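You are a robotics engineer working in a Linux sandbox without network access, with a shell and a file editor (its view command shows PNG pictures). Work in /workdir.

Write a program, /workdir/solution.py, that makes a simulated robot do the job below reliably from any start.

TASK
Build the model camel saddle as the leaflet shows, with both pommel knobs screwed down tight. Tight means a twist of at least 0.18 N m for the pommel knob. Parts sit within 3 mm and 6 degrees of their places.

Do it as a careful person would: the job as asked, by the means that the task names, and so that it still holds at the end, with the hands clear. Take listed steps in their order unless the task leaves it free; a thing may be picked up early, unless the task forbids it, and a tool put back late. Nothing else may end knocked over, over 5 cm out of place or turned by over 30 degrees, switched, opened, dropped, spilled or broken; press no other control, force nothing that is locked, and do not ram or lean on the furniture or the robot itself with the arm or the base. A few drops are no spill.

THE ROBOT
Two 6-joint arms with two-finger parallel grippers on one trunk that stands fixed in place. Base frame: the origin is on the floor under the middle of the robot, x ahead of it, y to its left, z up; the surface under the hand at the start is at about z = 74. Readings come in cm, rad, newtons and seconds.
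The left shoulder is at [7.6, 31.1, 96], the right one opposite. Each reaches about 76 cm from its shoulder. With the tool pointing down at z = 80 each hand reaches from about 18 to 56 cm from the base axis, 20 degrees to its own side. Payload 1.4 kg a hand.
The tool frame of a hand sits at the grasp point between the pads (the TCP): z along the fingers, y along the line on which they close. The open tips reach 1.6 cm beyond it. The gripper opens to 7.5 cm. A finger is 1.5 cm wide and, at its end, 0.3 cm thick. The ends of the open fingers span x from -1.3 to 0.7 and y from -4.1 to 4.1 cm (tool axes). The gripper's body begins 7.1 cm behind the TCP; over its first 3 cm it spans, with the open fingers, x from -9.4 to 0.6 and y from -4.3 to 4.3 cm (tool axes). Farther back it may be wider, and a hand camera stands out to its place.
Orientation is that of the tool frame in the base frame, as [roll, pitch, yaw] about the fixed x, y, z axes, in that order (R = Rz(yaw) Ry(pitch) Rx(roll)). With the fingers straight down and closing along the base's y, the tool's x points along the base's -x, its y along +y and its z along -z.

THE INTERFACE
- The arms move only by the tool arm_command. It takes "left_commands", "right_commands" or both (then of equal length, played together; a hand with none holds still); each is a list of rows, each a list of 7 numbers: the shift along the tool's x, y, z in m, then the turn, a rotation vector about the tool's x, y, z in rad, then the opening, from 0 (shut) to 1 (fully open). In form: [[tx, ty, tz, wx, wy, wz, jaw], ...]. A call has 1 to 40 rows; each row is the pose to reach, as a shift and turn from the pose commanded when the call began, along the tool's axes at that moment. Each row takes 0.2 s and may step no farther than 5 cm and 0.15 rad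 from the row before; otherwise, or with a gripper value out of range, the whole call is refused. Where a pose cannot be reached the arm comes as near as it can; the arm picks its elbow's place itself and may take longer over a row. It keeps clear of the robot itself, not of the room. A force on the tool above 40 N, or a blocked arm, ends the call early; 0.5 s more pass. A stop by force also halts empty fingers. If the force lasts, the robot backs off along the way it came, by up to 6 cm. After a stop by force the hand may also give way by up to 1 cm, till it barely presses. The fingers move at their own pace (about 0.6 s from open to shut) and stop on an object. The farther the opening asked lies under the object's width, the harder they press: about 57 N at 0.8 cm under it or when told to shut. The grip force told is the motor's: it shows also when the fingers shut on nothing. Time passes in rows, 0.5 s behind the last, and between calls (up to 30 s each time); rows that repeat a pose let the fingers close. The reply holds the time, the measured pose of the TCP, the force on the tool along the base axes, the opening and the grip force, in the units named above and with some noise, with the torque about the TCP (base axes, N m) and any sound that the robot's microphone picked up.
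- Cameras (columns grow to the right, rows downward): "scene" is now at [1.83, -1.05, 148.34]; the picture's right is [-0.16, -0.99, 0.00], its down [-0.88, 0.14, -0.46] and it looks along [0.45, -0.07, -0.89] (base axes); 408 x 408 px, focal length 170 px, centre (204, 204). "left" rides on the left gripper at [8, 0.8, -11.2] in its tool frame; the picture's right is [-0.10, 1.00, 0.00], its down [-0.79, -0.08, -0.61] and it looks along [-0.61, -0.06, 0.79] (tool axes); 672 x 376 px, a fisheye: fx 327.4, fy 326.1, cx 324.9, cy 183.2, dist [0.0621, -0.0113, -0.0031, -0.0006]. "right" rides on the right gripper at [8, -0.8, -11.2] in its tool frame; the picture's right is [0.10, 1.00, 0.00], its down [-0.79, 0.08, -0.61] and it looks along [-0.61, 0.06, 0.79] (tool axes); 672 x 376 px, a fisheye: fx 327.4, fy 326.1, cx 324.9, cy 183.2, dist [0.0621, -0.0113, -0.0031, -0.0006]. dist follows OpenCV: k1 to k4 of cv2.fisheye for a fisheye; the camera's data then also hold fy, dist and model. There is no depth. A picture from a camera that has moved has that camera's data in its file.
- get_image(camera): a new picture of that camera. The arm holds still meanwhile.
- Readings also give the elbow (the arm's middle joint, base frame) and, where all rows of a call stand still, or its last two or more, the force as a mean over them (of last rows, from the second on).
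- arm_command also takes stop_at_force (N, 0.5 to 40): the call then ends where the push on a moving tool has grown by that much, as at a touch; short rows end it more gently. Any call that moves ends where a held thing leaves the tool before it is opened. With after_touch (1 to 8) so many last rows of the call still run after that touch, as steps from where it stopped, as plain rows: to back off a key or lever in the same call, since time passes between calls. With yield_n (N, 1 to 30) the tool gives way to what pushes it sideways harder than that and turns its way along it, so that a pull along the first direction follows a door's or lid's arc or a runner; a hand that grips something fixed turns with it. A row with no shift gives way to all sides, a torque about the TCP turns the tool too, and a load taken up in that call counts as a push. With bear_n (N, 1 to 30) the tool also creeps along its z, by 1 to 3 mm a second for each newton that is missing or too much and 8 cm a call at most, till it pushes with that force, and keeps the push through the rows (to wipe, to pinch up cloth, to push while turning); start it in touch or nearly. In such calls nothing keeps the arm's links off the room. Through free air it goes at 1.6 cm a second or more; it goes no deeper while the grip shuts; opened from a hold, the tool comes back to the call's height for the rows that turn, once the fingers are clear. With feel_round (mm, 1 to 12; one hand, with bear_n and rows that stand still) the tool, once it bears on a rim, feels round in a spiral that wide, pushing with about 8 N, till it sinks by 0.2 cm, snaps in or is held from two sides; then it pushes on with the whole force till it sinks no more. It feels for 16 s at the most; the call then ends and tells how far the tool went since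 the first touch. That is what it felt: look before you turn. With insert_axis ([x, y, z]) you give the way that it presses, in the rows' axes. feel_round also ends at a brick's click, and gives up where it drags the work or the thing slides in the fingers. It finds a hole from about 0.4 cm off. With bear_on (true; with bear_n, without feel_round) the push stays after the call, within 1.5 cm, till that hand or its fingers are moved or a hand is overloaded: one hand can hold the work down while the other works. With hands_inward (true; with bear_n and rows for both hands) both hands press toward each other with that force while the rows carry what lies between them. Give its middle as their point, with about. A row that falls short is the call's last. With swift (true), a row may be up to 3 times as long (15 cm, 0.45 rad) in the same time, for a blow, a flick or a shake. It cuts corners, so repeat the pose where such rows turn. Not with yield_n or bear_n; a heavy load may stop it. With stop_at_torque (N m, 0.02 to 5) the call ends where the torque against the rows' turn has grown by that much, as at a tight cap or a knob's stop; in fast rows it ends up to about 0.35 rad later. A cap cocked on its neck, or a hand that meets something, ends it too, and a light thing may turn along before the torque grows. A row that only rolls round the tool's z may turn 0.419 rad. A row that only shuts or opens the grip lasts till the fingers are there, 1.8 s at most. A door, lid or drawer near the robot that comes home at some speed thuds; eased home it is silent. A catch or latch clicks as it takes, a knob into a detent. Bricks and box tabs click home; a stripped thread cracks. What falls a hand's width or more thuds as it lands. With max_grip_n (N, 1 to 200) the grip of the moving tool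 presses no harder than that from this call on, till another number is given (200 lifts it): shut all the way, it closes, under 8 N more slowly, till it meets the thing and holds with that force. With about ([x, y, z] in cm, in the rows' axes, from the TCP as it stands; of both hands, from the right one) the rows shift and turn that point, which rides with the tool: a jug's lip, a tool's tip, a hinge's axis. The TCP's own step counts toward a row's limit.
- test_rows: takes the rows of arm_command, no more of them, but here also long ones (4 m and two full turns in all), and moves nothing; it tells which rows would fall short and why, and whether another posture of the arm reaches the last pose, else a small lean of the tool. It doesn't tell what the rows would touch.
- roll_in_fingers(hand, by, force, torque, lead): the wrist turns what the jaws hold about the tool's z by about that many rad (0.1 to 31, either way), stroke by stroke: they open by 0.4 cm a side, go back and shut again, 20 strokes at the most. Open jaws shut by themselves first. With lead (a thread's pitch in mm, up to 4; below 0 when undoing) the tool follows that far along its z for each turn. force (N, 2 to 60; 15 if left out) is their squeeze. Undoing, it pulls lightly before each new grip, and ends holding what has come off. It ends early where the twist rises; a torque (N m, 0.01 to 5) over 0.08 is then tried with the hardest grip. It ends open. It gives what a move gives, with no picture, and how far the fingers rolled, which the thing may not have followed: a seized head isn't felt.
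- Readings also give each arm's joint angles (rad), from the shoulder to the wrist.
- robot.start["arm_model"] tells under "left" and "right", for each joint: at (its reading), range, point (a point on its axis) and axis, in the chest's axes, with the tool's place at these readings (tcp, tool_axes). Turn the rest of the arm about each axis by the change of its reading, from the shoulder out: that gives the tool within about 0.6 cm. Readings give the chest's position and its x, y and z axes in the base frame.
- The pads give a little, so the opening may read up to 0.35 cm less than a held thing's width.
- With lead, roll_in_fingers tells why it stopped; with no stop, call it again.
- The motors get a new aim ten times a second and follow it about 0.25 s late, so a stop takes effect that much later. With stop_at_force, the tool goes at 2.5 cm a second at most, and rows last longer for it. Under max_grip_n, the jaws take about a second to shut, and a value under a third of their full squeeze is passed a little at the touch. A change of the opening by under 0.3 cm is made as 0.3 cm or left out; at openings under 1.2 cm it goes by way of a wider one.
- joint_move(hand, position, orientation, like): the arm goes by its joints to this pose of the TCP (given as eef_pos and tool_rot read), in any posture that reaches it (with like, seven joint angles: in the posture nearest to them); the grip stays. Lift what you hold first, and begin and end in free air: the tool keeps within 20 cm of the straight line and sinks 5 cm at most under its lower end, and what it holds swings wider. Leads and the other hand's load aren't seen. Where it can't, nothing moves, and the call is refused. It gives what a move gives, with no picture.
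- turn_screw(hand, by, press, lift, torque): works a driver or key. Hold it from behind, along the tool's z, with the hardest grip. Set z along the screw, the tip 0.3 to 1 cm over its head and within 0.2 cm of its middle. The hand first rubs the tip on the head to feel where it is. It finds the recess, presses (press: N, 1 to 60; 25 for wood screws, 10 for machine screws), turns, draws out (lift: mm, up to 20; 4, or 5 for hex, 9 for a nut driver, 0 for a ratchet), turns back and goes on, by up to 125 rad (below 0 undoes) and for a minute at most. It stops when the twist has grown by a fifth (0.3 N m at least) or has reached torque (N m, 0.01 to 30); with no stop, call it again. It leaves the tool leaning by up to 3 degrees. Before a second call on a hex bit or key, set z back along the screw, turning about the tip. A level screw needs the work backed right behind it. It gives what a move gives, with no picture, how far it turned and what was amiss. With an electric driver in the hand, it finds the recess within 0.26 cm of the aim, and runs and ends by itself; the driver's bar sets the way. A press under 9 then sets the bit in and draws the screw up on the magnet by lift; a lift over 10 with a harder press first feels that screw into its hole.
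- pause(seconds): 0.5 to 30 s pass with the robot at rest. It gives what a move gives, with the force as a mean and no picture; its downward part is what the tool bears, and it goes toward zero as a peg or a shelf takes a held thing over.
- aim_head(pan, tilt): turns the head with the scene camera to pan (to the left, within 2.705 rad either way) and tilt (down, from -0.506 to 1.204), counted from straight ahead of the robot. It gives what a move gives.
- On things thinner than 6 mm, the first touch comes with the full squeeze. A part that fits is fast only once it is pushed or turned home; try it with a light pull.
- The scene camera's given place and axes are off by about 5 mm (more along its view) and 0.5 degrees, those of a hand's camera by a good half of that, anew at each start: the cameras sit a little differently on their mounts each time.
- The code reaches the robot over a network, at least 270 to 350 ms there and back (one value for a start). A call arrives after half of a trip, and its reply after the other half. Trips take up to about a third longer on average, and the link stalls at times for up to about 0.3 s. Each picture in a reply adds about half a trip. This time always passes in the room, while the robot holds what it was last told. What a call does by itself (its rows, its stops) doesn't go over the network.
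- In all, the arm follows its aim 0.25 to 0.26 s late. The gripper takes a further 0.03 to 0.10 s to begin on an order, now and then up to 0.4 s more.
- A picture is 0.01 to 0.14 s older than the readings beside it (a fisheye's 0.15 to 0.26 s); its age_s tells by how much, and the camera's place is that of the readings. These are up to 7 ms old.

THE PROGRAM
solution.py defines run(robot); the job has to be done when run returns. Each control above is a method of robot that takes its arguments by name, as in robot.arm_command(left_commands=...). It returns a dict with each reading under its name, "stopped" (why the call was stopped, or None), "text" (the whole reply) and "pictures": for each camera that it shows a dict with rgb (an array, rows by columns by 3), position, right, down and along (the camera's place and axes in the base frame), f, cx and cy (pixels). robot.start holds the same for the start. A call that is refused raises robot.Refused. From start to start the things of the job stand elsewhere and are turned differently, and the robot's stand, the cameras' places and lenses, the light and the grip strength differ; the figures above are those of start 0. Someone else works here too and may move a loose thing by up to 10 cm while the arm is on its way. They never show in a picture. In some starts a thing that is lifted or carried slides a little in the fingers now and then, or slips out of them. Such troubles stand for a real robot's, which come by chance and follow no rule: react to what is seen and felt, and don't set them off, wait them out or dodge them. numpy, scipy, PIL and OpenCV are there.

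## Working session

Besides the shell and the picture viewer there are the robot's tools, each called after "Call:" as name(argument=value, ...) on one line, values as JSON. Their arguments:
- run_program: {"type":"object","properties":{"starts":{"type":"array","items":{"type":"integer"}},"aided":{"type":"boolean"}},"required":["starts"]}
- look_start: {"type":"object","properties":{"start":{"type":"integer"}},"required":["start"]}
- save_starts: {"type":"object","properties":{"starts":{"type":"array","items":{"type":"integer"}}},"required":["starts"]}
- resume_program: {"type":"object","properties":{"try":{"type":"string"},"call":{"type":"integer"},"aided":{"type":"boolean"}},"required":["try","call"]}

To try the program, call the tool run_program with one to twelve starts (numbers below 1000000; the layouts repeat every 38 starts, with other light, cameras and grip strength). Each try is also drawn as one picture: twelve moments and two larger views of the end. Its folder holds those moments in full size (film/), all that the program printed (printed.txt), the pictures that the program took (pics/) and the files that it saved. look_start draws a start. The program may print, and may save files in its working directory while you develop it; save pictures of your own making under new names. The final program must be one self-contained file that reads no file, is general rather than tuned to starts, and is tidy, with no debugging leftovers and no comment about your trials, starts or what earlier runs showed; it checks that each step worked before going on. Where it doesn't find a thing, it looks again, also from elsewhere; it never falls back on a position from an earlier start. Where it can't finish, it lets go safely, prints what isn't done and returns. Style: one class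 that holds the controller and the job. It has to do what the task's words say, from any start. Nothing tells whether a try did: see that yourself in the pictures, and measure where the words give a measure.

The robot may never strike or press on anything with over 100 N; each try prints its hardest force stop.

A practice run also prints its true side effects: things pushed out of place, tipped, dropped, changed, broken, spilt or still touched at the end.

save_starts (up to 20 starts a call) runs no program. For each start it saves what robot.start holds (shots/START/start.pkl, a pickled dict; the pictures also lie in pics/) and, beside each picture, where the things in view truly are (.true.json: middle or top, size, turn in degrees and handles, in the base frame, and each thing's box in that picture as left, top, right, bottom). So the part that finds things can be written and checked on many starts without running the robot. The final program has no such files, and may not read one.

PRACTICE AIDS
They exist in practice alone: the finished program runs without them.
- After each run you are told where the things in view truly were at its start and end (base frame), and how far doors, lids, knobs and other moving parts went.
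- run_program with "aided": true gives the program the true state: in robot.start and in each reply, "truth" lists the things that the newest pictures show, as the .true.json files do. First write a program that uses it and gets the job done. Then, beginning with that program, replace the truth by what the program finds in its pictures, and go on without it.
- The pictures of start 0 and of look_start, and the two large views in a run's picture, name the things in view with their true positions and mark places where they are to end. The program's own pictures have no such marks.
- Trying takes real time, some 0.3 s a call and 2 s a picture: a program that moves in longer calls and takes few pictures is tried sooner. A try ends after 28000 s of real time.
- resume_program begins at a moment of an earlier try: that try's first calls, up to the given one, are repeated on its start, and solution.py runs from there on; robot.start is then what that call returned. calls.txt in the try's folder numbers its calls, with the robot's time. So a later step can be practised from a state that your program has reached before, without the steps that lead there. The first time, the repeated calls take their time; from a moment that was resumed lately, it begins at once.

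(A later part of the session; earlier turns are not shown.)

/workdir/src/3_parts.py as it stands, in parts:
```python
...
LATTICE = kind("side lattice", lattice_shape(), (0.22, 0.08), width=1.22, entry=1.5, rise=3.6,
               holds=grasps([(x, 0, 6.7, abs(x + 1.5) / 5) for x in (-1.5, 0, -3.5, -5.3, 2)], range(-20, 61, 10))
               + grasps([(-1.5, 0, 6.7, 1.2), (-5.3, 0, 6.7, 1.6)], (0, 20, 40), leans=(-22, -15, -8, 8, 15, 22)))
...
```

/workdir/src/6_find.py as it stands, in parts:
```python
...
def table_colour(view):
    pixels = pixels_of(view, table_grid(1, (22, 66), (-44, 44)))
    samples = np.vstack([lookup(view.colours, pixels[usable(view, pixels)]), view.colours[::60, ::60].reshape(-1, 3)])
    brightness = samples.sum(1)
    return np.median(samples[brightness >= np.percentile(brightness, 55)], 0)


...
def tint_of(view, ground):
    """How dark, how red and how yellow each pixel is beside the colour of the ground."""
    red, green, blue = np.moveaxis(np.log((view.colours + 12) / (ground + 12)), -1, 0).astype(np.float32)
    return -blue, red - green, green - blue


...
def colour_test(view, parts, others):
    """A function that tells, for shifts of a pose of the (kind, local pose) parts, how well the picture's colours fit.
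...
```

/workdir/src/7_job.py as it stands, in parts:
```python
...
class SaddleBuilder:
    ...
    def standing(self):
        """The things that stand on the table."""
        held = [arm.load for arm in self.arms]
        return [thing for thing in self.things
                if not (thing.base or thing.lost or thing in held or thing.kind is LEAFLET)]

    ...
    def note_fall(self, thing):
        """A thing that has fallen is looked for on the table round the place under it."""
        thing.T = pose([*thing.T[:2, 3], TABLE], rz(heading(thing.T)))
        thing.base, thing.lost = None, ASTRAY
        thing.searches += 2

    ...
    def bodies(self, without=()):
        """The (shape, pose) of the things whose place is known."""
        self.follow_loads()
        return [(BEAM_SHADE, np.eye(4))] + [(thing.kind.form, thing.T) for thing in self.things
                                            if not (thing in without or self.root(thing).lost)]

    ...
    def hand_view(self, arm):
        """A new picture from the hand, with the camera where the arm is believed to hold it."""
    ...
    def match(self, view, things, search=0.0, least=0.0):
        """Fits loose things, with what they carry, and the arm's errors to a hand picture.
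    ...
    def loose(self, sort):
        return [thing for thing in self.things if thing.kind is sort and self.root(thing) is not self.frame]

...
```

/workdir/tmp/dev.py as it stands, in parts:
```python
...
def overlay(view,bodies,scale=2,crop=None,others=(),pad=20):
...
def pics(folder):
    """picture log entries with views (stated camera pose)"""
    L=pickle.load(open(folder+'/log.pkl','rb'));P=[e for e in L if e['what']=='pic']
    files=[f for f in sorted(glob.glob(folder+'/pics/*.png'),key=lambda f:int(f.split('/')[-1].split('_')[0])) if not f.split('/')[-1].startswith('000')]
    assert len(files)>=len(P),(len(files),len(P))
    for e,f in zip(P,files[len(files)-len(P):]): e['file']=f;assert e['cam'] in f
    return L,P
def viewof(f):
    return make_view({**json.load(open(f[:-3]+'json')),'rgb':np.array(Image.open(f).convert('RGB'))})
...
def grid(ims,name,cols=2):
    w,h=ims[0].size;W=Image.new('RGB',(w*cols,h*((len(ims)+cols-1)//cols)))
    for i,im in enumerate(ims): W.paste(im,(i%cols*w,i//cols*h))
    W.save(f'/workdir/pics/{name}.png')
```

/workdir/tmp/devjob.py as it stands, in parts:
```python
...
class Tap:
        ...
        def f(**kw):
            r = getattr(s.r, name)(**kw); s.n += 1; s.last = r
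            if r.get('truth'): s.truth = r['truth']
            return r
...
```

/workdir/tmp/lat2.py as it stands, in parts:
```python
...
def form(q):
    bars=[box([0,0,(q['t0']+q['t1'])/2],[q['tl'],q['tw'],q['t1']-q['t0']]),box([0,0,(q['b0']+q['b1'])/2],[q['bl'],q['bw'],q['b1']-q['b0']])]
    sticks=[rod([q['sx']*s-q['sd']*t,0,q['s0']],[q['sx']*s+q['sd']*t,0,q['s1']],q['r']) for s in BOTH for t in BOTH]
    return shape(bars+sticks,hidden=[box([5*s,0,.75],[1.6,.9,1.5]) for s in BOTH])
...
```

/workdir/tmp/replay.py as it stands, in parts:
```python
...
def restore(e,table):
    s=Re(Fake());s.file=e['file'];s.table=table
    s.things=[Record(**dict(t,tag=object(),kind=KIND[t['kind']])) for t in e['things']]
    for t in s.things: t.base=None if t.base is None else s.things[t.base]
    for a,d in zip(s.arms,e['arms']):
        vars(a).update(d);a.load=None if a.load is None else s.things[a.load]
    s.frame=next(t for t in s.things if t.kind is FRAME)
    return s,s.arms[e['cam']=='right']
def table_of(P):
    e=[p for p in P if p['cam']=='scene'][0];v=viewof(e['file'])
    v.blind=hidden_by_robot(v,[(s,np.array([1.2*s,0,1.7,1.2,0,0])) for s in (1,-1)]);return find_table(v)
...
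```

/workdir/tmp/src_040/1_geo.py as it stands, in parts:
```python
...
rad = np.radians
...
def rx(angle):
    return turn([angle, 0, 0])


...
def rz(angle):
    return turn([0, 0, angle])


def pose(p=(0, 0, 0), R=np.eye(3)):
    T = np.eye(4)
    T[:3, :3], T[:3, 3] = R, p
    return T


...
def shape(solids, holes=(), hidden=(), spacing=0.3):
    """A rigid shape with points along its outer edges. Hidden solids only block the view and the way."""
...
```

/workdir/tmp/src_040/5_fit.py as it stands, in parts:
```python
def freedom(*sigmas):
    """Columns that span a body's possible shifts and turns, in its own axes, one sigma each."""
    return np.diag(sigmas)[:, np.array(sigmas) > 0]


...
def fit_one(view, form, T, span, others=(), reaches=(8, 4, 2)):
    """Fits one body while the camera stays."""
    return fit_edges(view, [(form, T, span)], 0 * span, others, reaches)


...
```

```bash
cd /workdir && sed -n '/^def visible_edges/,$p' src/4_cam.py; cat > tmp/flat2.py <<'E'
exec(open('tmp/replay.py').read().split("if __name__")[0])
LATTICE.form=shape(LATTICE.form.solids);ims=[]
for st,ns in ((657,(81,84,92,162,165,168)),(656,(141,151,100,106,221))):
    L,P=pics(f'runs/041_start{st}');tab=table_of(P)
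    for e in P:
        if e['n'] not in ns: continue
        s,arm=restore(e,tab);ly=st==656 and e['n'] not in (141,151)
        c=[t for t in s.loose(LATTICE) if not t.base and t is not arm.load];t=max(c,key=lambda t:t.T[0,3]);s.note_fall(t)
        v=s.hand_view(arm);s.match(v,s.standing(),6)
        T=t.home.T@t.local if not ly else pose([46.7-3.63,-16.1,74.64],rz(rad(90))@rx(rad(90)))
        others=s.bodies([t,t.home]);f=fit_one(v,LATTICE.form,T,freedom(1,1,.8,.12,.12,.1)*(1 if ly else .2),others)
        a,b=colour_test(v,[(LATTICE,np.eye(4))],others)(f.poses[0],np.zeros((1,3)))
        print(st,e['n'],f'{f.share:.2f} {f.worst:.2f} n{f.amount:.0f}',a,b)
        v.rgb=(255*(v.rgb/255.)**.7).astype(np.uint8);ims.append(overlay(v,[(LATTICE.form,f.poses[0])],2,(330,260)))
grid(ims,'lat2',4)
E
python3 tmp/flat2.py
```

```text
def visible_edges(view, form, T, others=(), most=500):
    """The edge points of a shape that the view shows.

    The normals point away from the shape or onto a top face; `sign` is 1 where that side has to be the brighter one.
    """
    eye = view.T[:3, 3]
    to_eye = unit(apply(inv(T), eye) - form.P)
    f1, f2 = (form.N1 * to_eye).sum(1), (form.N2 * to_eye).sum(1)
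    outline = (f1 > 0) != (f2 > 0)
    index = np.flatnonzero(outline | (form.kind > 0) & (f1 > 0.08) & (f2 > 0.08) | (form.kind == 2) & (f1 > 0.08))
    to_camera = inv(view.T) @ T
    pixels = project(view, apply(to_camera, form.P[index]))
    index = index[usable(view, pixels)]
    index = index[np.linspace(0, len(index), min(len(index), 2 * most), endpoint=False).astype(int)]
    out = unit(np.cross(form.along[index], to_eye[index]))
    out *= np.sign((out * (form.N1[index] + form.N2[index])).sum(1, keepdims=True) + 1e-9)
    N1, N2 = form.N1[index], form.N2[index]
    lit = (form.kind[index] == 2) | ~outline[index] & (np.maximum(N1[:, 2], N2[:, 2]) > 0.9)
    out[lit] = -np.where(N1[:, 2:] > 0.9, N2, N1)[lit]
    bodies = [(form, T), *others]
    lifted = form.P[index] + 0.03 * unit(N1 + N2) + 0.03 * out * outline[index, None]
    hit = first_hit(eye, apply(T, lifted), bodies)
    seen = hit > 0.998
    index, out, lit, hit = index[seen], out[seen], lit[seen], hit[seen]
    P = form.P[index]
    sign = (lit | outline[index] & np.isinf(hit) & form.dark & over_table(view, apply(T, P))).astype(float)
    pixels = project(view, apply(to_camera, P))
    step = (project(view, apply(to_camera, P + 0.01 * form.along[index])) - pixels) * 100
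    normal = unit(step[:, ::-1] * [1, -1])
    side = ((project(view, apply(to_camera, P + 0.01 * out)) - pixels) * normal).sum(1, keepdims=True)
    weight = np.clip(norm(step, axis=1) * form.length[index] / 4, 0, 1)
    weight *= np.where(sign > 0, 1.0, np.where(outline[index], 0.6, 0.4))
    return Record(index=index, P=P, pixels=pixels, normal=normal * np.sign(side + 1e-12), sign=sign, weight=weight)


def edge_candidates(view, edges, reach):
    """Up to four steps of colour along each edge point's normal: their offsets and strengths (0 to 1)."""
    offsets = np.arange(-reach - 1.5, reach + 2)
    across = edges.normal[:, None, None] * offsets[None, :, None, None]
    along = (edges.normal[:, ::-1] * [1, -1])[:, None, None] * np.array([-1.5, 0, 1.5])[None, None, :, None]
    profile = lookup(view.colours, edges.pixels[:, None, None] + across + along).mean(2)
    change = np.diff(profile, axis=1)
    steep = norm(change, axis=2)
    steep *= (edges.sign[:, None] == 0) | (change @ GREY > 0)
    levels = np.log(profile + 25)
    contrast = norm(levels[:, 3:] - levels[:, :-3], axis=2) / np.sqrt(3)
    left, mid, right = steep[:, :-2], steep[:, 1:-1], steep[:, 2:]
    peak = np.where((mid >= left) & (mid > right), contrast, 0)
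    place = offsets[1:-2] + 0.5 + 0.5 * (right - left) / np.maximum(2 * mid - left - right, 1e-6)
    best = np.argsort(-peak, axis=1)[:, :4]
    place, peak = np.take_along_axis(place, best, 1), np.take_along_axis(peak, best, 1)
    place[peak == 0] = 0
    peak *= usable(view, edges.pixels[:, None] + edges.normal[:, None] * place[..., None])
    return place, peak ** 2 / (peak ** 2 + 0.12 ** 2)


def covered(view, pieces, margin):
    """The pixels that show one of the (solid, pose in the camera's axes) or lie within the margin of one."""
    mask = np.zeros(view.rgb.shape[:2], np.uint8)
    for piece, T in pieces:
        points = apply(T, np.vstack([np.linspace(a, b, 6) for a, b, *_ in piece.edges]))
        points = points[points[:, 2] > 0.5]
        if len(points):
            cv2.fillConvexPoly(mask, cv2.convexHull(np.int32(project(view, points) + 0.5)), 1)
    return cv2.dilate(mask, np.ones((2 * margin + 1,) * 2, np.uint8)) > 0


def hidden_by_hand(view, mount, width):
    """The pixels of a hand camera that the fingers and the palm cover."""
    back = inv(mount)
    pieces = [(piece, back @ T) for piece in FINGER.solids for T in finger_poses(width)]
    pieces += [(box([-4, 0, -7.9], [11.2, width + 3.6, 1.4]), back), (box([-4, 0, -9.2], [10, 7, 2.8]), back)]
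    return covered(view, pieces, 3)


def hidden_by_robot(view, arms):
    """The pixels of the scene camera that the beam and the (side, joints) arms cover."""
    pieces = [(piece, np.eye(4)) for piece in BEAM.solids]
    for side, joints in arms:
        spine = np.vstack([shoulder_of(side), links_of(side, joints)[0]])
        pieces += [(rod(a, b, 5), np.eye(4)) for a, b in zip(spine, spine[1:])]
        pieces += [(piece, tool_of(side, joints)) for piece in HAND_BODY + FINGER.solids]
    return covered(view, [(piece, inv(view.T) @ T) for piece, T in pieces], 2)
657 81 0.56 0.54 n101 [0.26] [0.1]
657 84 0.73 0.63 n153 [0.41] [0.1]
657 92 0.76 0.75 n86 [0.21] [0.16]
657 162 0.77 0.61 n181 [0.21] [0.14]
657 165 0.65 0.62 n128 [0.2] [0.12]
657 168 0.71 0.71 n57 [0.19] [0.11]
656 100 0.46 0.37 n168 [0.68] [0.07]
656 106 0.49 0.43 n161 [0.69] [0.08]
656 141 0.82 0.73 n209 [0.43] [0.13]
656 151 0.57 0.14 n68 [0.22] [0.1]
656 221 0.33 0.22 n271 [0.56] [0.13]
```

View /workdir/pics/lat2.png

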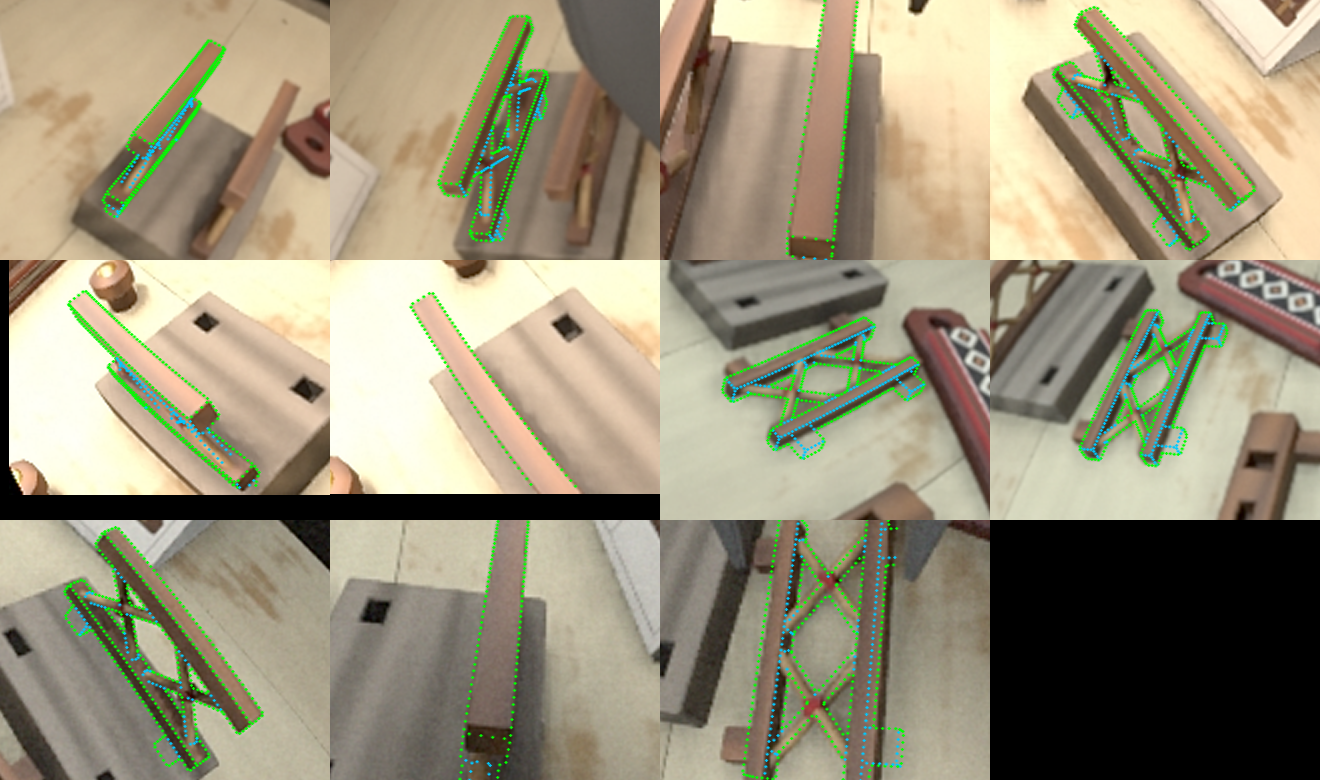

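```bash
cd /workdir && cat > tmp/red.py <<'E'
exec(open('tmp/replay.py').read().split("if __name__")[0])
ims=[]
for d,n in (('041_start657',162),('041_start657',165),('041_start656',100),('041_start668',140),('041_start649',132),('040_start642',177),('041_start663',178),('041_start647',277),('041_start662',159)):
    L,P=pics('runs/'+d);v=viewof([e for e in P if e['n']==n][0]['file'])
    dark,red,yel=tint_of(v,table_colour(v))
    m=np.clip((cv2.GaussianBlur(red,(0,0),.7)-.1)*8,0,1)
    im=np.uint8(np.dstack([255*m,v.rgb[...,1]*.5,v.rgb[...,1]*.5]))
    ims.append(Image.fromarray(im).rotate(180).resize((448,250)))
grid(ims,'red',3)
E
python3 tmp/red.py
```

```text
(no output)
```

View /workdir/pics/red.png

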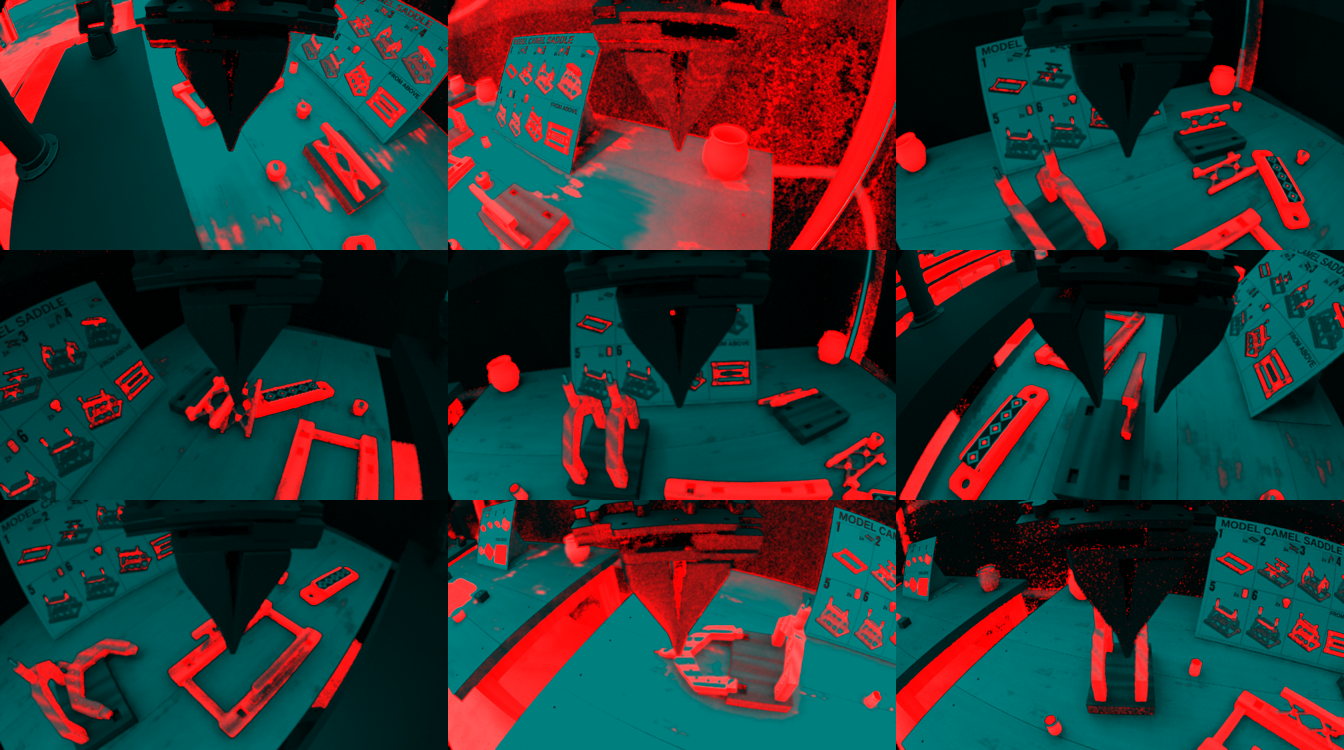

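```bash
cd /workdir && ls src && wc -l src/*.py && grep -n "    def " src/7_job.py
```

```text
1_geo.py
2_arm.py
3_parts.py
4_cam.py
5_fit.py
6_find.py
7_job.py
   219 src/1_geo.py
   124 src/2_arm.py
   129 src/3_parts.py
   146 src/4_cam.py
   119 src/5_fit.py
   138 src/6_find.py
  1245 src/7_job.py
  2120 total
63:    def __init__(self, robot):
87:    def note(self, reply):
94:    def error_terms(self, arm, joints):
98:    def error_at(self, arm, read):
105:    def tool(self, arm):
108:    def as_read(self, arm, T, rounds=3):
115:    def joints(self, arm, T=None, rounds=3):
119:    def send(self, arm, path, touch=False, **options):
139:    def glide(self, arm, T, step=1.5, touch=False):
147:    def move(self, arm, T, step=1.5):
157:    def set_jaw(self, arm, width, squeeze=FIRM):
163:    def add(self, sort, base=None, local=np.eye(4)):
169:    def group(self, thing):
173:    def root(self, thing):
176:    def standing(self):
182:    def shift(self, thing, T):
187:    def note_fall(self, thing):
193:    def follow_loads(self):
198:    def bodies(self, without=()):
204:    def held(self, arm):
208:    def hand(self, arm):
211:    def cloud(self, without=()):
219:    def picture(self, camera):
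222:    def scene_view(self, pan, tilt):
229:    def hand_view(self, arm):
243:    def camera_span(self, arm):
249:    def match(self, view, things, search=0.0, least=0.0):
297:    def count_diamonds(self, view, seat):
305:    def look(self, arm, thing, search=0.0, strict=False):
323:    def measure_hold(self, view):
332:        def fitted(hold, slide=0.05, sink=0.11, sway=0.025, start=(0,) * 6):
361:    def spot(self, view, thing, radius):
384:    def check_rest(self, view, thing):
392:    def vantages(self, arm):
403:    def in_sight(self, view, points):
410:    def overview(self, arms, points):
424:    def calibrate(self, arm):
428:        def bare(view):
452:    def views(self):
482:    def missing(self):
485:    def survey(self):
508:    def reach_cost(self, arm, tools, rise, least=MIN_SLACK):
519:    def best_turn(self, arm, sort, tools, costs, rise, cloud, limit=np.inf, least=MIN_ROOM):
533:    def reach_costs(self, arm, sort, source, target, turns=slice(None)):
547:    def rough_cost(self, sort, source, target):
552:    def plan(self, thing, source, target):
574:    def routes(self, start, goal, count):
586:    def room(self, arm, joints, hand, cloud, enough):
593:    def room_now(self, arm):
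596:    def travel(self, arm, goal):
605:        def free(joints, margin):
617:    def parked(self, arm):
620:    def park(self, arm):
624:    def stand_for(self, arm, thing, goal):
645:    def approach(self, arm, thing, goal):
665:    def come_down(self, arm, thing, goal, heights, within, lever=0.0):
686:    def reach_round(self, arm, thing, take):
693:    def shut_on(self, arm, thing, lean=0.0):
705:    def pick(self, plan, slot=None, errand=None):
720:    def let_go(self, arm, T, base=None, rise=PICK_RISE):
728:    def set_down(self, arm, target):
743:    def insert(self, arm, base, local):
748:        def goal():
751:        def lower(height, step):
757:        def enters():
763:        def sticks():
790:    def check_seat(self, view, thing):
799:    def post_under(self, T):
803:    def reach_with_load(self, arm, target, rise):
811:    def deliver(self, arm):
828:    def free_spots(self, thing, near, room=4.0):
840:    def put_away(self, arm):
855:    def lay_down(self, arm):
863:    def sweeps(self, arm, T):
875:    def widest_sweep(self, arm, T):
881:    def thread_holds(self, arm, post):
891:        def fitted(height):
902:    def turning_cost(self, arm, T):
907:    def stroke(self, arm, start, axis, idle, careful):
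932:    def screw(self, arm, knob, take):
955:    def screw_on(self, knob):
966:    def free_slots(self, sort):
970:    def loose(self, sort):
974:    def in_thought(self):
981:    def ways(self, sort):
993:    def best_way(self, sort):
1005:    def room_at(self, sites, thing):
1010:    def movable(self):
1013:    def assemble(self, sort):
1018:    def hemmed_in(self, thing, T):
1029:    def moves_to_site(self):
1047:    def rehearse(self, site, enough):
1058:    def sites(self):
1084:    def choose_site(self):
1097:    def detour(self, thing, target, least):
1111:    def find_no_way(self, thing):
1119:    def stand_up(self, thing):
1123:        def upright(source):
1137:    def draw_out(self, seat):
1151:    def fetch(self, sort):
1165:    def undone(self):
1170:    def work(self):
1196:    def retreat(self, arm):
1212:    def attempt(self, action, *arguments):
1226:    def build(self):
```

```bash
cd /workdir && sed -n 1,505p src/7_job.py
```

```text
# ---------------------------------------------------------------- the job

# The tool's true pose differs from its reading by a shift and a turn in the axes before the last joint.
# Their sigmas: for a constant, for a slope along each joint and for a part that holds only nearby.
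USUAL_JOINTS = np.array([0, 0.5, 1.6, 1.0, 0, 0])
ERROR_SIGMA = np.ravel([[0.35, 0.35, 0.55] + [rad(2.2)] * 3, [0.35, 0.7, 0.35] + [rad(0.7)] * 3]
                       + [[0.35] * 3 + [rad(0.7)] * 3] * 4
                       + [[0.15] * 3 + [rad(0.7)] * 3, [0.12] * 3 + [rad(0.25)] * 3])
BACKLASH = np.array([0.08] * 3 + [rad(0.15)] * 3)
FRICTION = rad([0.08, 0.42, 0.22, 0.32, 0.12, 0.12])
MOST_SAG = rad([0.8, 2.0, 1.7, 1.7, 1.2, 1.0])
PARKED = np.array([1.2, 0, 1.7, 1.2, 0, 0])
MIN_SLACK = 0.06
MIN_ROOM = 0.15
PICK_RISE = 3.2
GENTLE, FIRM = 8, 200
THREAD, LEAD, TIGHT, HOLD_DOWN = 0.62, 0.1, 0.26, 12
TRIES = [(0.25 * i, 0.2 * j, 0) for i, j in ((0, 0), (0, 0), (1, 0), (-1, 0), (0, 1), (0, -1),
                                             (1, 1), (-1, -1), (1, -1), (-1, 1), (2, 0), (-2, 0))]
ASTRAY, SIGHT = 14.0, 52.0
MOST_TROUBLES, MOST_STRAIN = 10, 3
DETOUR, HOPELESS = 2.2, 30.0
NO_PLAN = Record(cost=np.inf)
FOOTPRINT = box([0, 0, 10], [25, 15.2, 20])


def cost_of(option):
    return option.cost


def cheapest(plans):
    return min(plans, key=cost_of, default=NO_PLAN)


def falls_of(thing):
    """The ways in which a thing may lie that has slipped out or has been lost more than once."""
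    return thing.kind.falls if thing.searches > 2 and not thing.base else []


def play_of(thing):
    """How a thing may be shifted and turned from its believed pose: in its seat, on the table, or as it has fallen."""
    if thing.base:
        return freedom(0.04, 0.04, 0, 0, 0, 0.004)
    if thing.kind in FLAT and falls_of(thing):
        return freedom(1, 1, 1, 0.08, 0.08, 0.08) * thing.doubt
    level = freedom(1, 1, 0, 0, 0, 0.3 if thing.kind.round else 1 / 12)
    return adjoint(pose(R=thing.T[:3, :3].T)) @ level * thing.doubt


def regrip_cost(sort):
    """Lattices and arches stand on the table only on their narrow tenons."""
    return DETOUR * (3 if sort in FLAT else 1)


def apart(sites, site):
    """How far the frame's ends are, at most, from where they would be on another site."""
    return norm((sites - site)[..., :2, 3], axis=-1) + 12 * np.abs(sites[..., :2, 0] @ site[:2, 1])


class SaddleBuilder:
    """Moves the arms by what the cameras show and builds the saddle step by step."""

    def __init__(self, robot):
        self.robot = robot
        self.random = np.random.default_rng(0)
        self.arms = [Record(name=name, side=side, jaw=1.0, load=None, hold=None, setbacks=0, calibrated=False,
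                            errors=0 * ERROR_SIGMA, spread=np.diag(ERROR_SIGMA ** 2), seen_at=USUAL_JOINTS,
                            sag=np.zeros(6), lens=make_view(robot.start["pictures"][name]))
                     for name, side in (("left", 1), ("right", -1))]
        self.note(robot.start)
        for arm in self.arms:
            arm.aim, arm.mount = arm.read, inv(arm.read) @ arm.lens.T
        self.table = self.site = None
        self.troubles = self.strain = 0
        self.things = []
        self.add(LEAFLET)
        self.frame = self.add(FRAME)
        for sort, content, places in RACKS:
            rack = self.add(sort)
            for local in places:
                self.add(content, rack, local)
        for sort in (SEAT, KNOB, KNOB, COLLAR, COLLAR):
            self.add(sort)

    # ------------------------------------------------------------ readings and plain moves

    def note(self, reply):
        for arm in self.arms:
            R = Rotation.from_euler("xyz", reply[arm.name + "_tool_rot"]).as_matrix()
            arm.read = pose(reply[arm.name + "_eef_pos"], R)
            arm.width = reply[arm.name + "_width"]
        return reply

    def error_terms(self, arm, joints):
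        nearness = np.exp(-(norm(joints - arm.seen_at, axis=-1, keepdims=True) / 0.6) ** 2)
        return np.concatenate([np.ones_like(nearness), joints - USUAL_JOINTS, nearness], -1)

    def error_at(self, arm, read):
        """The true pose of the tool in the axes of its reading, for one or many readings."""
        joints = joints_of(arm.side, read)
        error = self.error_terms(arm, joints) @ arm.errors.reshape(-1, 6)
        roll = poses_of(0, joints[..., 5:] * UP)
        return roll @ poses_of(error[..., :3], error[..., 3:]) @ np.swapaxes(roll, -1, -2)

    def tool(self, arm):
        return arm.read @ self.error_at(arm, arm.read)

    def as_read(self, arm, T, rounds=3):
        """What the readings tell when the tool truly is at T."""
        read = T
        for _ in range(rounds):
            read = T @ inv(self.error_at(arm, read))
        return read

    def joints(self, arm, T=None, rounds=3):
        """The joints' readings now, or with the tool at T."""
        return joints_of(arm.side, arm.read if T is None else self.as_read(arm, T, rounds))

    def send(self, arm, path, touch=False, **options):
        """Plays a path of joint readings. The command leads each joint by its sag and by its friction."""
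        start = self.joints(arm)
        lead, commands = joints_of(arm.side, arm.aim) - start, []
        for before, joints in zip([start, start, *path], [start, *path]):
            lead = np.clip(lead + 4 * (joints - before), arm.sag - FRICTION, arm.sag + FRICTION)
            commands.append(tool_of(arm.side, joints + lead))
        for first in range(0, len(commands), 20):
            chunk = commands[first:first + 20]
            rows = [[*(untwist(inv(arm.aim) @ T) * [0.01, 0.01, 0.01, 1, 1, 1]), arm.jaw] for T in chunk]
            reply = self.note(self.robot.arm_command(**{arm.name + "_commands": rows}, **options))
            arm.aim = chunk[-1]
            if reply["stopped"] or "out of reach" in reply["text"]:
                arm.aim, arm.sag = arm.read, np.zeros(6)
                raise RuntimeError(f"the arm was stopped: {reply['stopped'] or 'a pose is out of reach'}")
        if not touch:
            lead += path[-1] - self.joints(arm)
            arm.sag = np.clip(np.clip(arm.sag, lead - FRICTION, lead + FRICTION), -MOST_SAG, MOST_SAG)
        return reply

    def glide(self, arm, T, step=1.5, touch=False):
        """One straight move of the tool to T, with time to settle."""
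        goal = self.as_read(arm, T)
        distance, angle = gap(arm.read, goal)
        count = int(max(distance / step, angle / 0.09)) + 1
        poses = np.array([between(arm.read, goal, min(i / count, 1)) for i in range(1, count + 4)])
        return self.send(arm, joints_of(arm.side, poses), touch)

    def move(self, arm, T, step=1.5):
        """A straight move through free air, repeated where it falls short."""
        for _ in range(3):
            self.glide(arm, T, step)
            distance, angle = gap(self.tool(arm), T)
            if not 0.6 < distance + 6 * angle < 3:
                break
        if distance + 6 * angle > 1.2:
            raise RuntimeError("the hand does not get to its place")

    def set_jaw(self, arm, width, squeeze=FIRM):
        arm.jaw = float(np.clip(width / FULL_OPENING, 0, 1))
        self.send(arm, [self.joints(arm)] * (2 if squeeze == FIRM else 8), touch=True, max_grip_n=squeeze)

    # ------------------------------------------------------------ what is where

    def add(self, sort, base=None, local=np.eye(4)):
        """A thing that is yet to be found. `lost` tells how far from its last place a thing may be."""
        self.things.append(Record(tag=object(), kind=sort, T=raised(local, -999), base=base, local=local, doubt=1.0,
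                                  lost=0.0 if base else np.inf, searches=0, misses=0, home=None, tight=False))
        return self.things[-1]

    def group(self, thing):
        """The thing and all that it carries."""
        return [thing] + [part for other in self.things if other.base is thing for part in self.group(other)]

    def root(self, thing):
        return self.root(thing.base) if thing.base else thing

    def standing(self):
        """The things that stand on the table."""
        held = [arm.load for arm in self.arms]
        return [thing for thing in self.things
                if not (thing.base or thing.lost or thing in held or thing.kind is LEAFLET)]

    def shift(self, thing, T):
        motion = T @ inv(thing.T)
        for member in self.group(thing):
            member.T = motion @ member.T

    def note_fall(self, thing):
        """A thing that has fallen is looked for on the table round the place under it."""
        thing.T = pose([*thing.T[:2, 3], TABLE], rz(heading(thing.T)))
        thing.base, thing.lost = None, ASTRAY
        thing.searches += 2

    def follow_loads(self):
        for arm in self.arms:
            if arm.load:
                self.shift(arm.load, self.tool(arm) @ arm.hold)

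    def bodies(self, without=()):
        """The (shape, pose) of the things whose place is known."""
        self.follow_loads()
        return [(BEAM_SHADE, np.eye(4))] + [(thing.kind.form, thing.T) for thing in self.things
                                            if not (thing in without or self.root(thing).lost)]

    def held(self, arm):
        """The (shape, pose in the tool's axes) of the load."""
        return [(arm.load.kind.form, arm.hold)] if arm.load else []

    def hand(self, arm):
        return hand_solids(arm.width if arm.load else max(arm.width, arm.jaw * FULL_OPENING), self.held(arm))

    def cloud(self, without=()):
        """Points on all that is in the way; lost things count where they were last."""
        self.follow_loads()
        return np.vstack([BEAM.cloud] + [apply(thing.T, thing.kind.form.cloud)
                                         for thing in self.things if thing not in without])

    # ------------------------------------------------------------ looking

    def picture(self, camera):
        return make_view(self.robot.get_image(camera=camera)["pictures"][camera])

    def scene_view(self, pan, tilt):
        self.note(self.robot.aim_head(pan=pan, tilt=tilt))
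        view = self.picture("scene")
        view.blind = hidden_by_robot(view, [(arm.side, self.joints(arm)) for arm in self.arms])
        view.arm = None
        return view

    def hand_view(self, arm):
        """A new picture from the hand, with the camera where the arm is believed to hold it."""
        view = self.picture(arm.name)
        joints = self.joints(arm)
        fade = np.r_[np.ones(len(ERROR_SIGMA) - 6), self.error_terms(arm, joints)[-1] * np.ones(6)]
        arm.errors = arm.errors * fade
        arm.spread = arm.spread * np.outer(fade, fade) + np.diag((1 - fade ** 2) * ERROR_SIGMA ** 2)
        arm.spread[-6:, -6:] += np.diag(BACKLASH ** 2)
        arm.seen_at = joints
        view.T = self.tool(arm) @ arm.mount
        view.blind = hidden_by_hand(view, arm.mount, arm.width)
        view.arm, view.table = arm, self.table
        return view

    def camera_span(self, arm):
        """Six directions in which the arm's errors may lie: how they move the camera and change the errors."""
        terms = np.kron(self.error_terms(arm, arm.seen_at), np.eye(6))
        root = np.linalg.cholesky(terms @ arm.spread @ terms.T)
        return adjoint(inv(arm.mount) @ pose(R=rz(arm.seen_at[5]))) @ root, arm.spread @ terms.T @ inv(root).T

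    def match(self, view, things, search=0.0, least=0.0):
        """Fits loose things, with what they carry, and the arm's errors to a hand picture.

        Notes for each whether it was seen: None where too little of it is in view.
        """
        arm = view.arm
        camera, gain = self.camera_span(arm)
        parts = [part for thing in things for part in self.group(thing)]
        blocks = [camera] + [play_of(part) for part in parts]
        ends = np.cumsum([block.shape[1] for block in blocks])
        camera, *spans = [np.pad(block, ((0, 0), (end - block.shape[1], ends[-1] - end)))
                          for block, end in zip(blocks, ends)]
        for part, span in zip(parts, spans):
            span[5] *= not on_end(part.kind, part.T)
            if part.base and not part.kind.round:
                part.T = between(part.T, part.base.T @ part.local, 0.4)
            if part.base:
                span += adjoint(inv(part.T) @ part.base.T) @ spans[parts.index(part.base)]
        movers = [(part.kind.form, part.T, span) for part, span in zip(parts, spans)]
        others = self.bodies(parts)
        reaches = (12, 6, 3, 2) if search else (6, 3, 2)
        fits = [fit_edges(view, movers, camera, others, reaches)]
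        if search and fits[0].amount > 8 and fits[0].worst < 0.6:
            main = int(np.argmax(np.trace(fits[0].amounts, axis1=1, axis2=2)))
            for motion in search_edges(view, [mover[:2] for mover in movers], main, search, (-0.07, 0.0, 0.07), others):
                start = state_for(view, movers[main], camera, motion)
                fits.append(fit_edges(view, movers, camera, others, reaches, start))
        fit = max(fits, key=lambda f: f.share + f.worst - f.cost / (f.amount + 50) - (f.amount < 0.5 * fits[0].amount))
        self.last_fit = fit
        for thing in things:
            own = [self.root(part) is thing for part in parts]
            found = thing.found = tally(fit.hits[own], fit.amounts[own])
            thing.seen = None if found.amount < (8 if thing.kind.round else 40) else bool(
                found.share > 0.47 and found.worst > 0.38 and found.share + found.worst > least)
        good = [thing for thing in things if thing.seen]
        if good and any(thing.seen is False for thing in things):
            self.match(view, good, search)
        elif good:
            arm.errors = arm.errors + gain @ fit.state[:6]
            arm.spread = arm.spread - gain @ (np.eye(6) - fit.spread[:6, :6]) @ gain.T
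            view.T = self.tool(arm) @ arm.mount
            for part, T in zip(parts, fit.poses):
                if self.root(part).seen:
                    part.T, part.doubt = T, 0.12
        for thing in things:
            if search and thing.kind is SEAT:
                self.count_diamonds(view, thing)

    def count_diamonds(self, view, seat):
        """The seat's pattern repeats, so a fit may have caught on the wrong diamond: tries the next on either side."""
        span, others = freedom(0.5, 0.5, 0, 0, 0, 0.04), self.bodies([seat])
        fits = [fit_one(view, SEAT.form, seat.T @ pose([i * DIAMOND, 0, 0]), span, others) for i in (0, -1, 1)]
        best = max(fits, key=grade_of)
        if min(best.amount, fits[0].amount) > 40 and best.share > 0.55 and grade_of(best) > grade_of(fits[0]) + 0.15:
            seat.T, seat.doubt = best.poses[0], 0.5

    def look(self, arm, thing, search=0.0, strict=False):
        """Corrects the arm and the things in view by a picture, and makes sure that the thing is there.

        Unless the look is strict, a faint outline will do for that.
        """
        view = self.hand_view(arm)
        root = self.root(thing)
        self.match(view, self.standing(), search)
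        if root.seen is False:
            faint, doubt, root.doubt = root.found, root.doubt, 1.0
            arm.spread[-6:, -6:] += strict * np.diag((5 * ERROR_SIGMA[-6:]) ** 2)
            self.match(view, [root], 2.5, faint.share + faint.worst + 0.25 * (not strict))
            if root.seen is False and (strict or faint.share < 0.28):
                root.lost = ASTRAY
                raise RuntimeError(f"the {root.kind.name} is not where it was")
            root.doubt = min(root.doubt, doubt)
        return view

    def measure_hold(self, view):
        """Measures how the load sits between the pads: as it was gripped or last found, or as it has slid since.

        A far swing is believed only where much of the load shows. An arch may also have spun about its round post.
        """
        arm, sort = view.arm, view.arm.load.kind
        tool, others = self.tool(arm), self.bodies([arm.load])
        level = pose(R=ry(np.arctan2(tool[2, 0], tool[2, 2])))

        def fitted(hold, slide=0.05, sink=0.11, sway=0.025, start=(0,) * 6):
            turns = [0.004 + arm.lean / 30, sway * (not sort.round), 0.8 * sway if sort is ARCH else 0.006]
            span = adjoint(inv(hold) @ level) * [slide, 0.04, -sink, *turns]
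            swing = np.multiply(start, abs(start[4]) > 2)
            movers = [(sort.form, tool @ hold @ twist(span @ swing), span)]
            fit = fit_edges(view, movers, 0 * span, others, (5, 3, 2), start - swing)
            fit.cost += norm(swing) * (2.5 if fit.amount > 45 else 25)
            return fit

        if arm.width < sort.width - 0.6:
            raise RuntimeError(f"the {sort.name} has slipped out")
        unmoved, fit = fitted(arm.gripped), fitted(arm.taken)
        if grade_of(unmoved) > max(grade_of(fit) - 0.05, 1.0):
            fit, arm.taken = unmoved, arm.gripped
        if grade_of(fit) < max(arm.grade - 0.15, 0.85):
            poor = grade_of(fit) < max(arm.grade - 0.35, 0.85)
            sways = [0] if sort.round else 1.3 * np.arange(-4, 5) if poor else (0, -1.3, 1.3)
            spins = (-4.5, -3, -1.5, 1.5, 3, 4.5) if sort is ARCH else ()
            starts = chain(product((0, -1.3, 1.3), [0], (0, 0.8, 1.7, 2.7), [0], sways, [0]),
                           product([0], [0], (0, 0.8), [0], (0, -1.3, 1.3), spins))
            slid = max((fitted(arm.taken, 0.25, 0.6, 0.055, start) for start in starts), key=grade_of)
            if grade_of(slid) > grade_of(fit) + 0.15 + 3 / (fit.amount + 1):
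                fit, arm.taken = slid, inv(tool) @ slid.poses[0]
        self.last_fit = fit
        if fit.share > 0.3:
            arm.hold, arm.grade = inv(tool) @ fit.poses[0], grade_of(fit)

    # ------------------------------------------------------------ finding

    def spot(self, view, thing, radius):
        """Looks for a thing in a picture, within the radius of its last place."""
        members = self.group(thing)
        spots = spots_on(self.table, 0.8 if thing.kind.round else 1.5)
        spots = spots[norm(spots - thing.T[:3, 3], axis=1) < radius]
        if thing.kind.round:
            spots = spots[in_picture(view, spots + 1.5 * UP, 1.7, SIGHT + 4)]
        others = self.bodies([*members, thing.home])
        T, grade = find(view, [(part.kind, inv(thing.T) @ part.T) for part in members], spots, others)
        for rest in falls_of(thing):
            place, merit = find(view, [(thing.kind, rest)], spots, others)
            if merit > grade:
                T, grade = place @ rest, merit
        if grade and thing.kind.round:
            rival = KNOB if thing.kind is COLLAR else COLLAR
            nearby = table_grid(0.5, *(T[:2, 3:] + [-1.5, 1.6]))
            grade -= find(view, [(rival, np.eye(4))], nearby, others)[1]
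        if grade > 0.1:
            self.shift(thing, T)
            if thing.kind is SEAT:
                self.count_diamonds(view, thing)
            thing.lost, thing.doubt = 0.0, 1.0

    def check_rest(self, view, thing):
        """Makes sure from near by that a round part stands or lies as it seemed to from afar."""
        before = thing.T
        self.spot(view, thing, 4)
        if thing.T[:3, 2] @ before[:3, 2] < 0.96:
            raise RuntimeError(f"the {thing.kind.name} does not lie as it seemed to")
        thing.T = before

    def vantages(self, arm):
        """Free poses of the empty hand, high over the table, at random: (joints, the view from there)."""
        hand, cloud = self.hand(arm), self.cloud()
        arm.lens.blind = hidden_by_hand(arm.lens, arm.mount, 0)
        for swing, out, pitch, yaw in self.random.uniform([-1.1, 18, -0.25, -0.6], [0.5, 48, 0.6, 0.6], (150, 4)):
            R = rz(swing * arm.side)
            tool = pose(shoulder_of(arm.side) + R @ [out, 0, 1], R @ rz(yaw) @ ry(-pitch) @ DOWN)
            joints = self.joints(arm, tool)
            if slack(joints) > 0.1 and self.room(arm, joints, hand, cloud, 5)[1] >= 5:
                yield joints, Record(**{**vars(arm.lens), "T": tool @ arm.mount, "table": self.table})

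    def in_sight(self, view, points):
        """Which of the points the view shows well and from aslant, together with what is round them."""
        eye = view.T[:3, 3]
        seen = in_picture(view, points, 2.8, SIGHT) & (unit(eye - points)[:, 2] < 0.94)
        seen[seen] = first_hit(eye, points[seen], [(Record(solids=[form.hull]), T) for form, T in self.bodies()]) > 1
        return seen

    def overview(self, arms, points):
        """A picture from the hand that can see most of the points, or None if none can see any."""
        options = [(self.in_sight(view, points).sum(), arm, joints)
                   for arm in arms for joints, view in self.vantages(arm)]
        count, arm, joints = max(options, key=lambda option: option[0], default=(0, None, None))
        if not count:
            return None
        self.park(self.arms[arm.side > 0])
        self.set_jaw(arm, 0)
        self.travel(arm, joints)
        view = self.hand_view(arm)
        self.match(view, self.standing(), 6)
        return view

    def calibrate(self, arm):
        """Finds how the camera sits on the hand, by the fingers' outline against the table; then the arm's errors."""
        outline = np.vstack([apply(inv(arm.mount) @ T, FINGER.P[FINGER.length > 0][::9]) for T in finger_poses(6)])

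        def bare(view):
            points = apply(view.T, outline)
            return np.mean(over_table(view, points, 3) & np.isinf(first_hit(view.T[:3, 3], points, self.bodies())))

        self.park(self.arms[arm.side > 0])
        self.travel(arm, max(self.vantages(arm), key=lambda vantage: bare(vantage[1]))[0])
        mount, span = arm.mount, freedom(0.2, 0.2, 0.37, 0.004, 0.004, 0.004)
        for width, searches in ((FULL_OPENING, (12, 24, 40)), (4.5, (8,))):
            self.set_jaw(arm, width)
            view = self.picture(arm.name)
            view.T = mount
            fingers = [(FINGER, T, 0 * span) for T in finger_poses(arm.width)]
            fit = max((fit_edges(view, fingers, span, reaches=(reach, reach // 2, 4, 2)) for reach in searches),
                      key=grade_of)
            self.last_fit = fit
            if fit.worst < 0.45:
                raise RuntimeError("the fingers are not seen well")
            mount, span = fit.camera, span @ np.linalg.cholesky(fit.spread)
        arm.mount = mount
        marks = [apply(thing.T, ring(3, 8, sides=5)) for thing in self.standing() if not thing.kind.round]
        if not (marks and self.overview([arm], np.vstack(marks)) and any(thing.seen for thing in self.standing())):
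            raise RuntimeError("the hand's camera does not find the things that the head's has seen")
        arm.calibrated = True

    def views(self):
        """Ever more pictures to search: from the hands as they are, from the head, from the hands moved about."""
        for arm in self.arms:
            if arm.calibrated and not self.parked(arm):
                view = self.hand_view(arm)
                self.match(view, self.standing(), 2.5)
                yield view
        for pan, tilt in ((0, 0.95), (0.4, 1.0), (-0.4, 0.85)):
            if any(thing.lost and not thing.kind.falls for thing in self.things):
                for arm in self.arms:
                    self.park(arm)
                view = self.scene_view(pan, tilt)
                self.table = self.table or find_table(view)
                yield view
        for arm in self.arms:
            if not arm.calibrated:
                self.calibrate(arm)
        unseen = spots_on(self.table, 3) + 1.5 * UP
        while True:
            near = [norm(unseen - thing.T[:3, 3], axis=1) < thing.lost for thing in self.missing()]
            unseen = unseen[np.any(near, 0)]
            view = self.overview([arm for arm in self.arms if not arm.load], unseen)
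            if not view:
                return
            seen = self.in_sight(view, unseen)
            yield view
            if not seen.any():
                return
            unseen = unseen[~seen]

    def missing(self):
        return [thing for thing in self.things if thing.lost and thing.kind is not LEAFLET]

    def survey(self):
        """Finds all things whose place is not known.

        Where that fails, the next search takes in the whole table and also makes sure of the small things found so far.
        """
        for thing in self.missing():
            thing.searches += 1
        for view in self.views():
            for thing in self.things:
                if thing.lost and (view.arm or not thing.kind.falls):
                    self.spot(view, thing, thing.lost)
            if not self.missing():
                return
        missing = self.missing()
        if any(np.isinf(thing.lost) and thing.kind.round for thing in missing):
            for thing in self.standing():
                thing.lost = 3.0 * thing.kind.round
        for thing in missing:
            thing.lost = np.inf
        raise RuntimeError("not found: " + ", ".join(thing.kind.name for thing in missing))
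```

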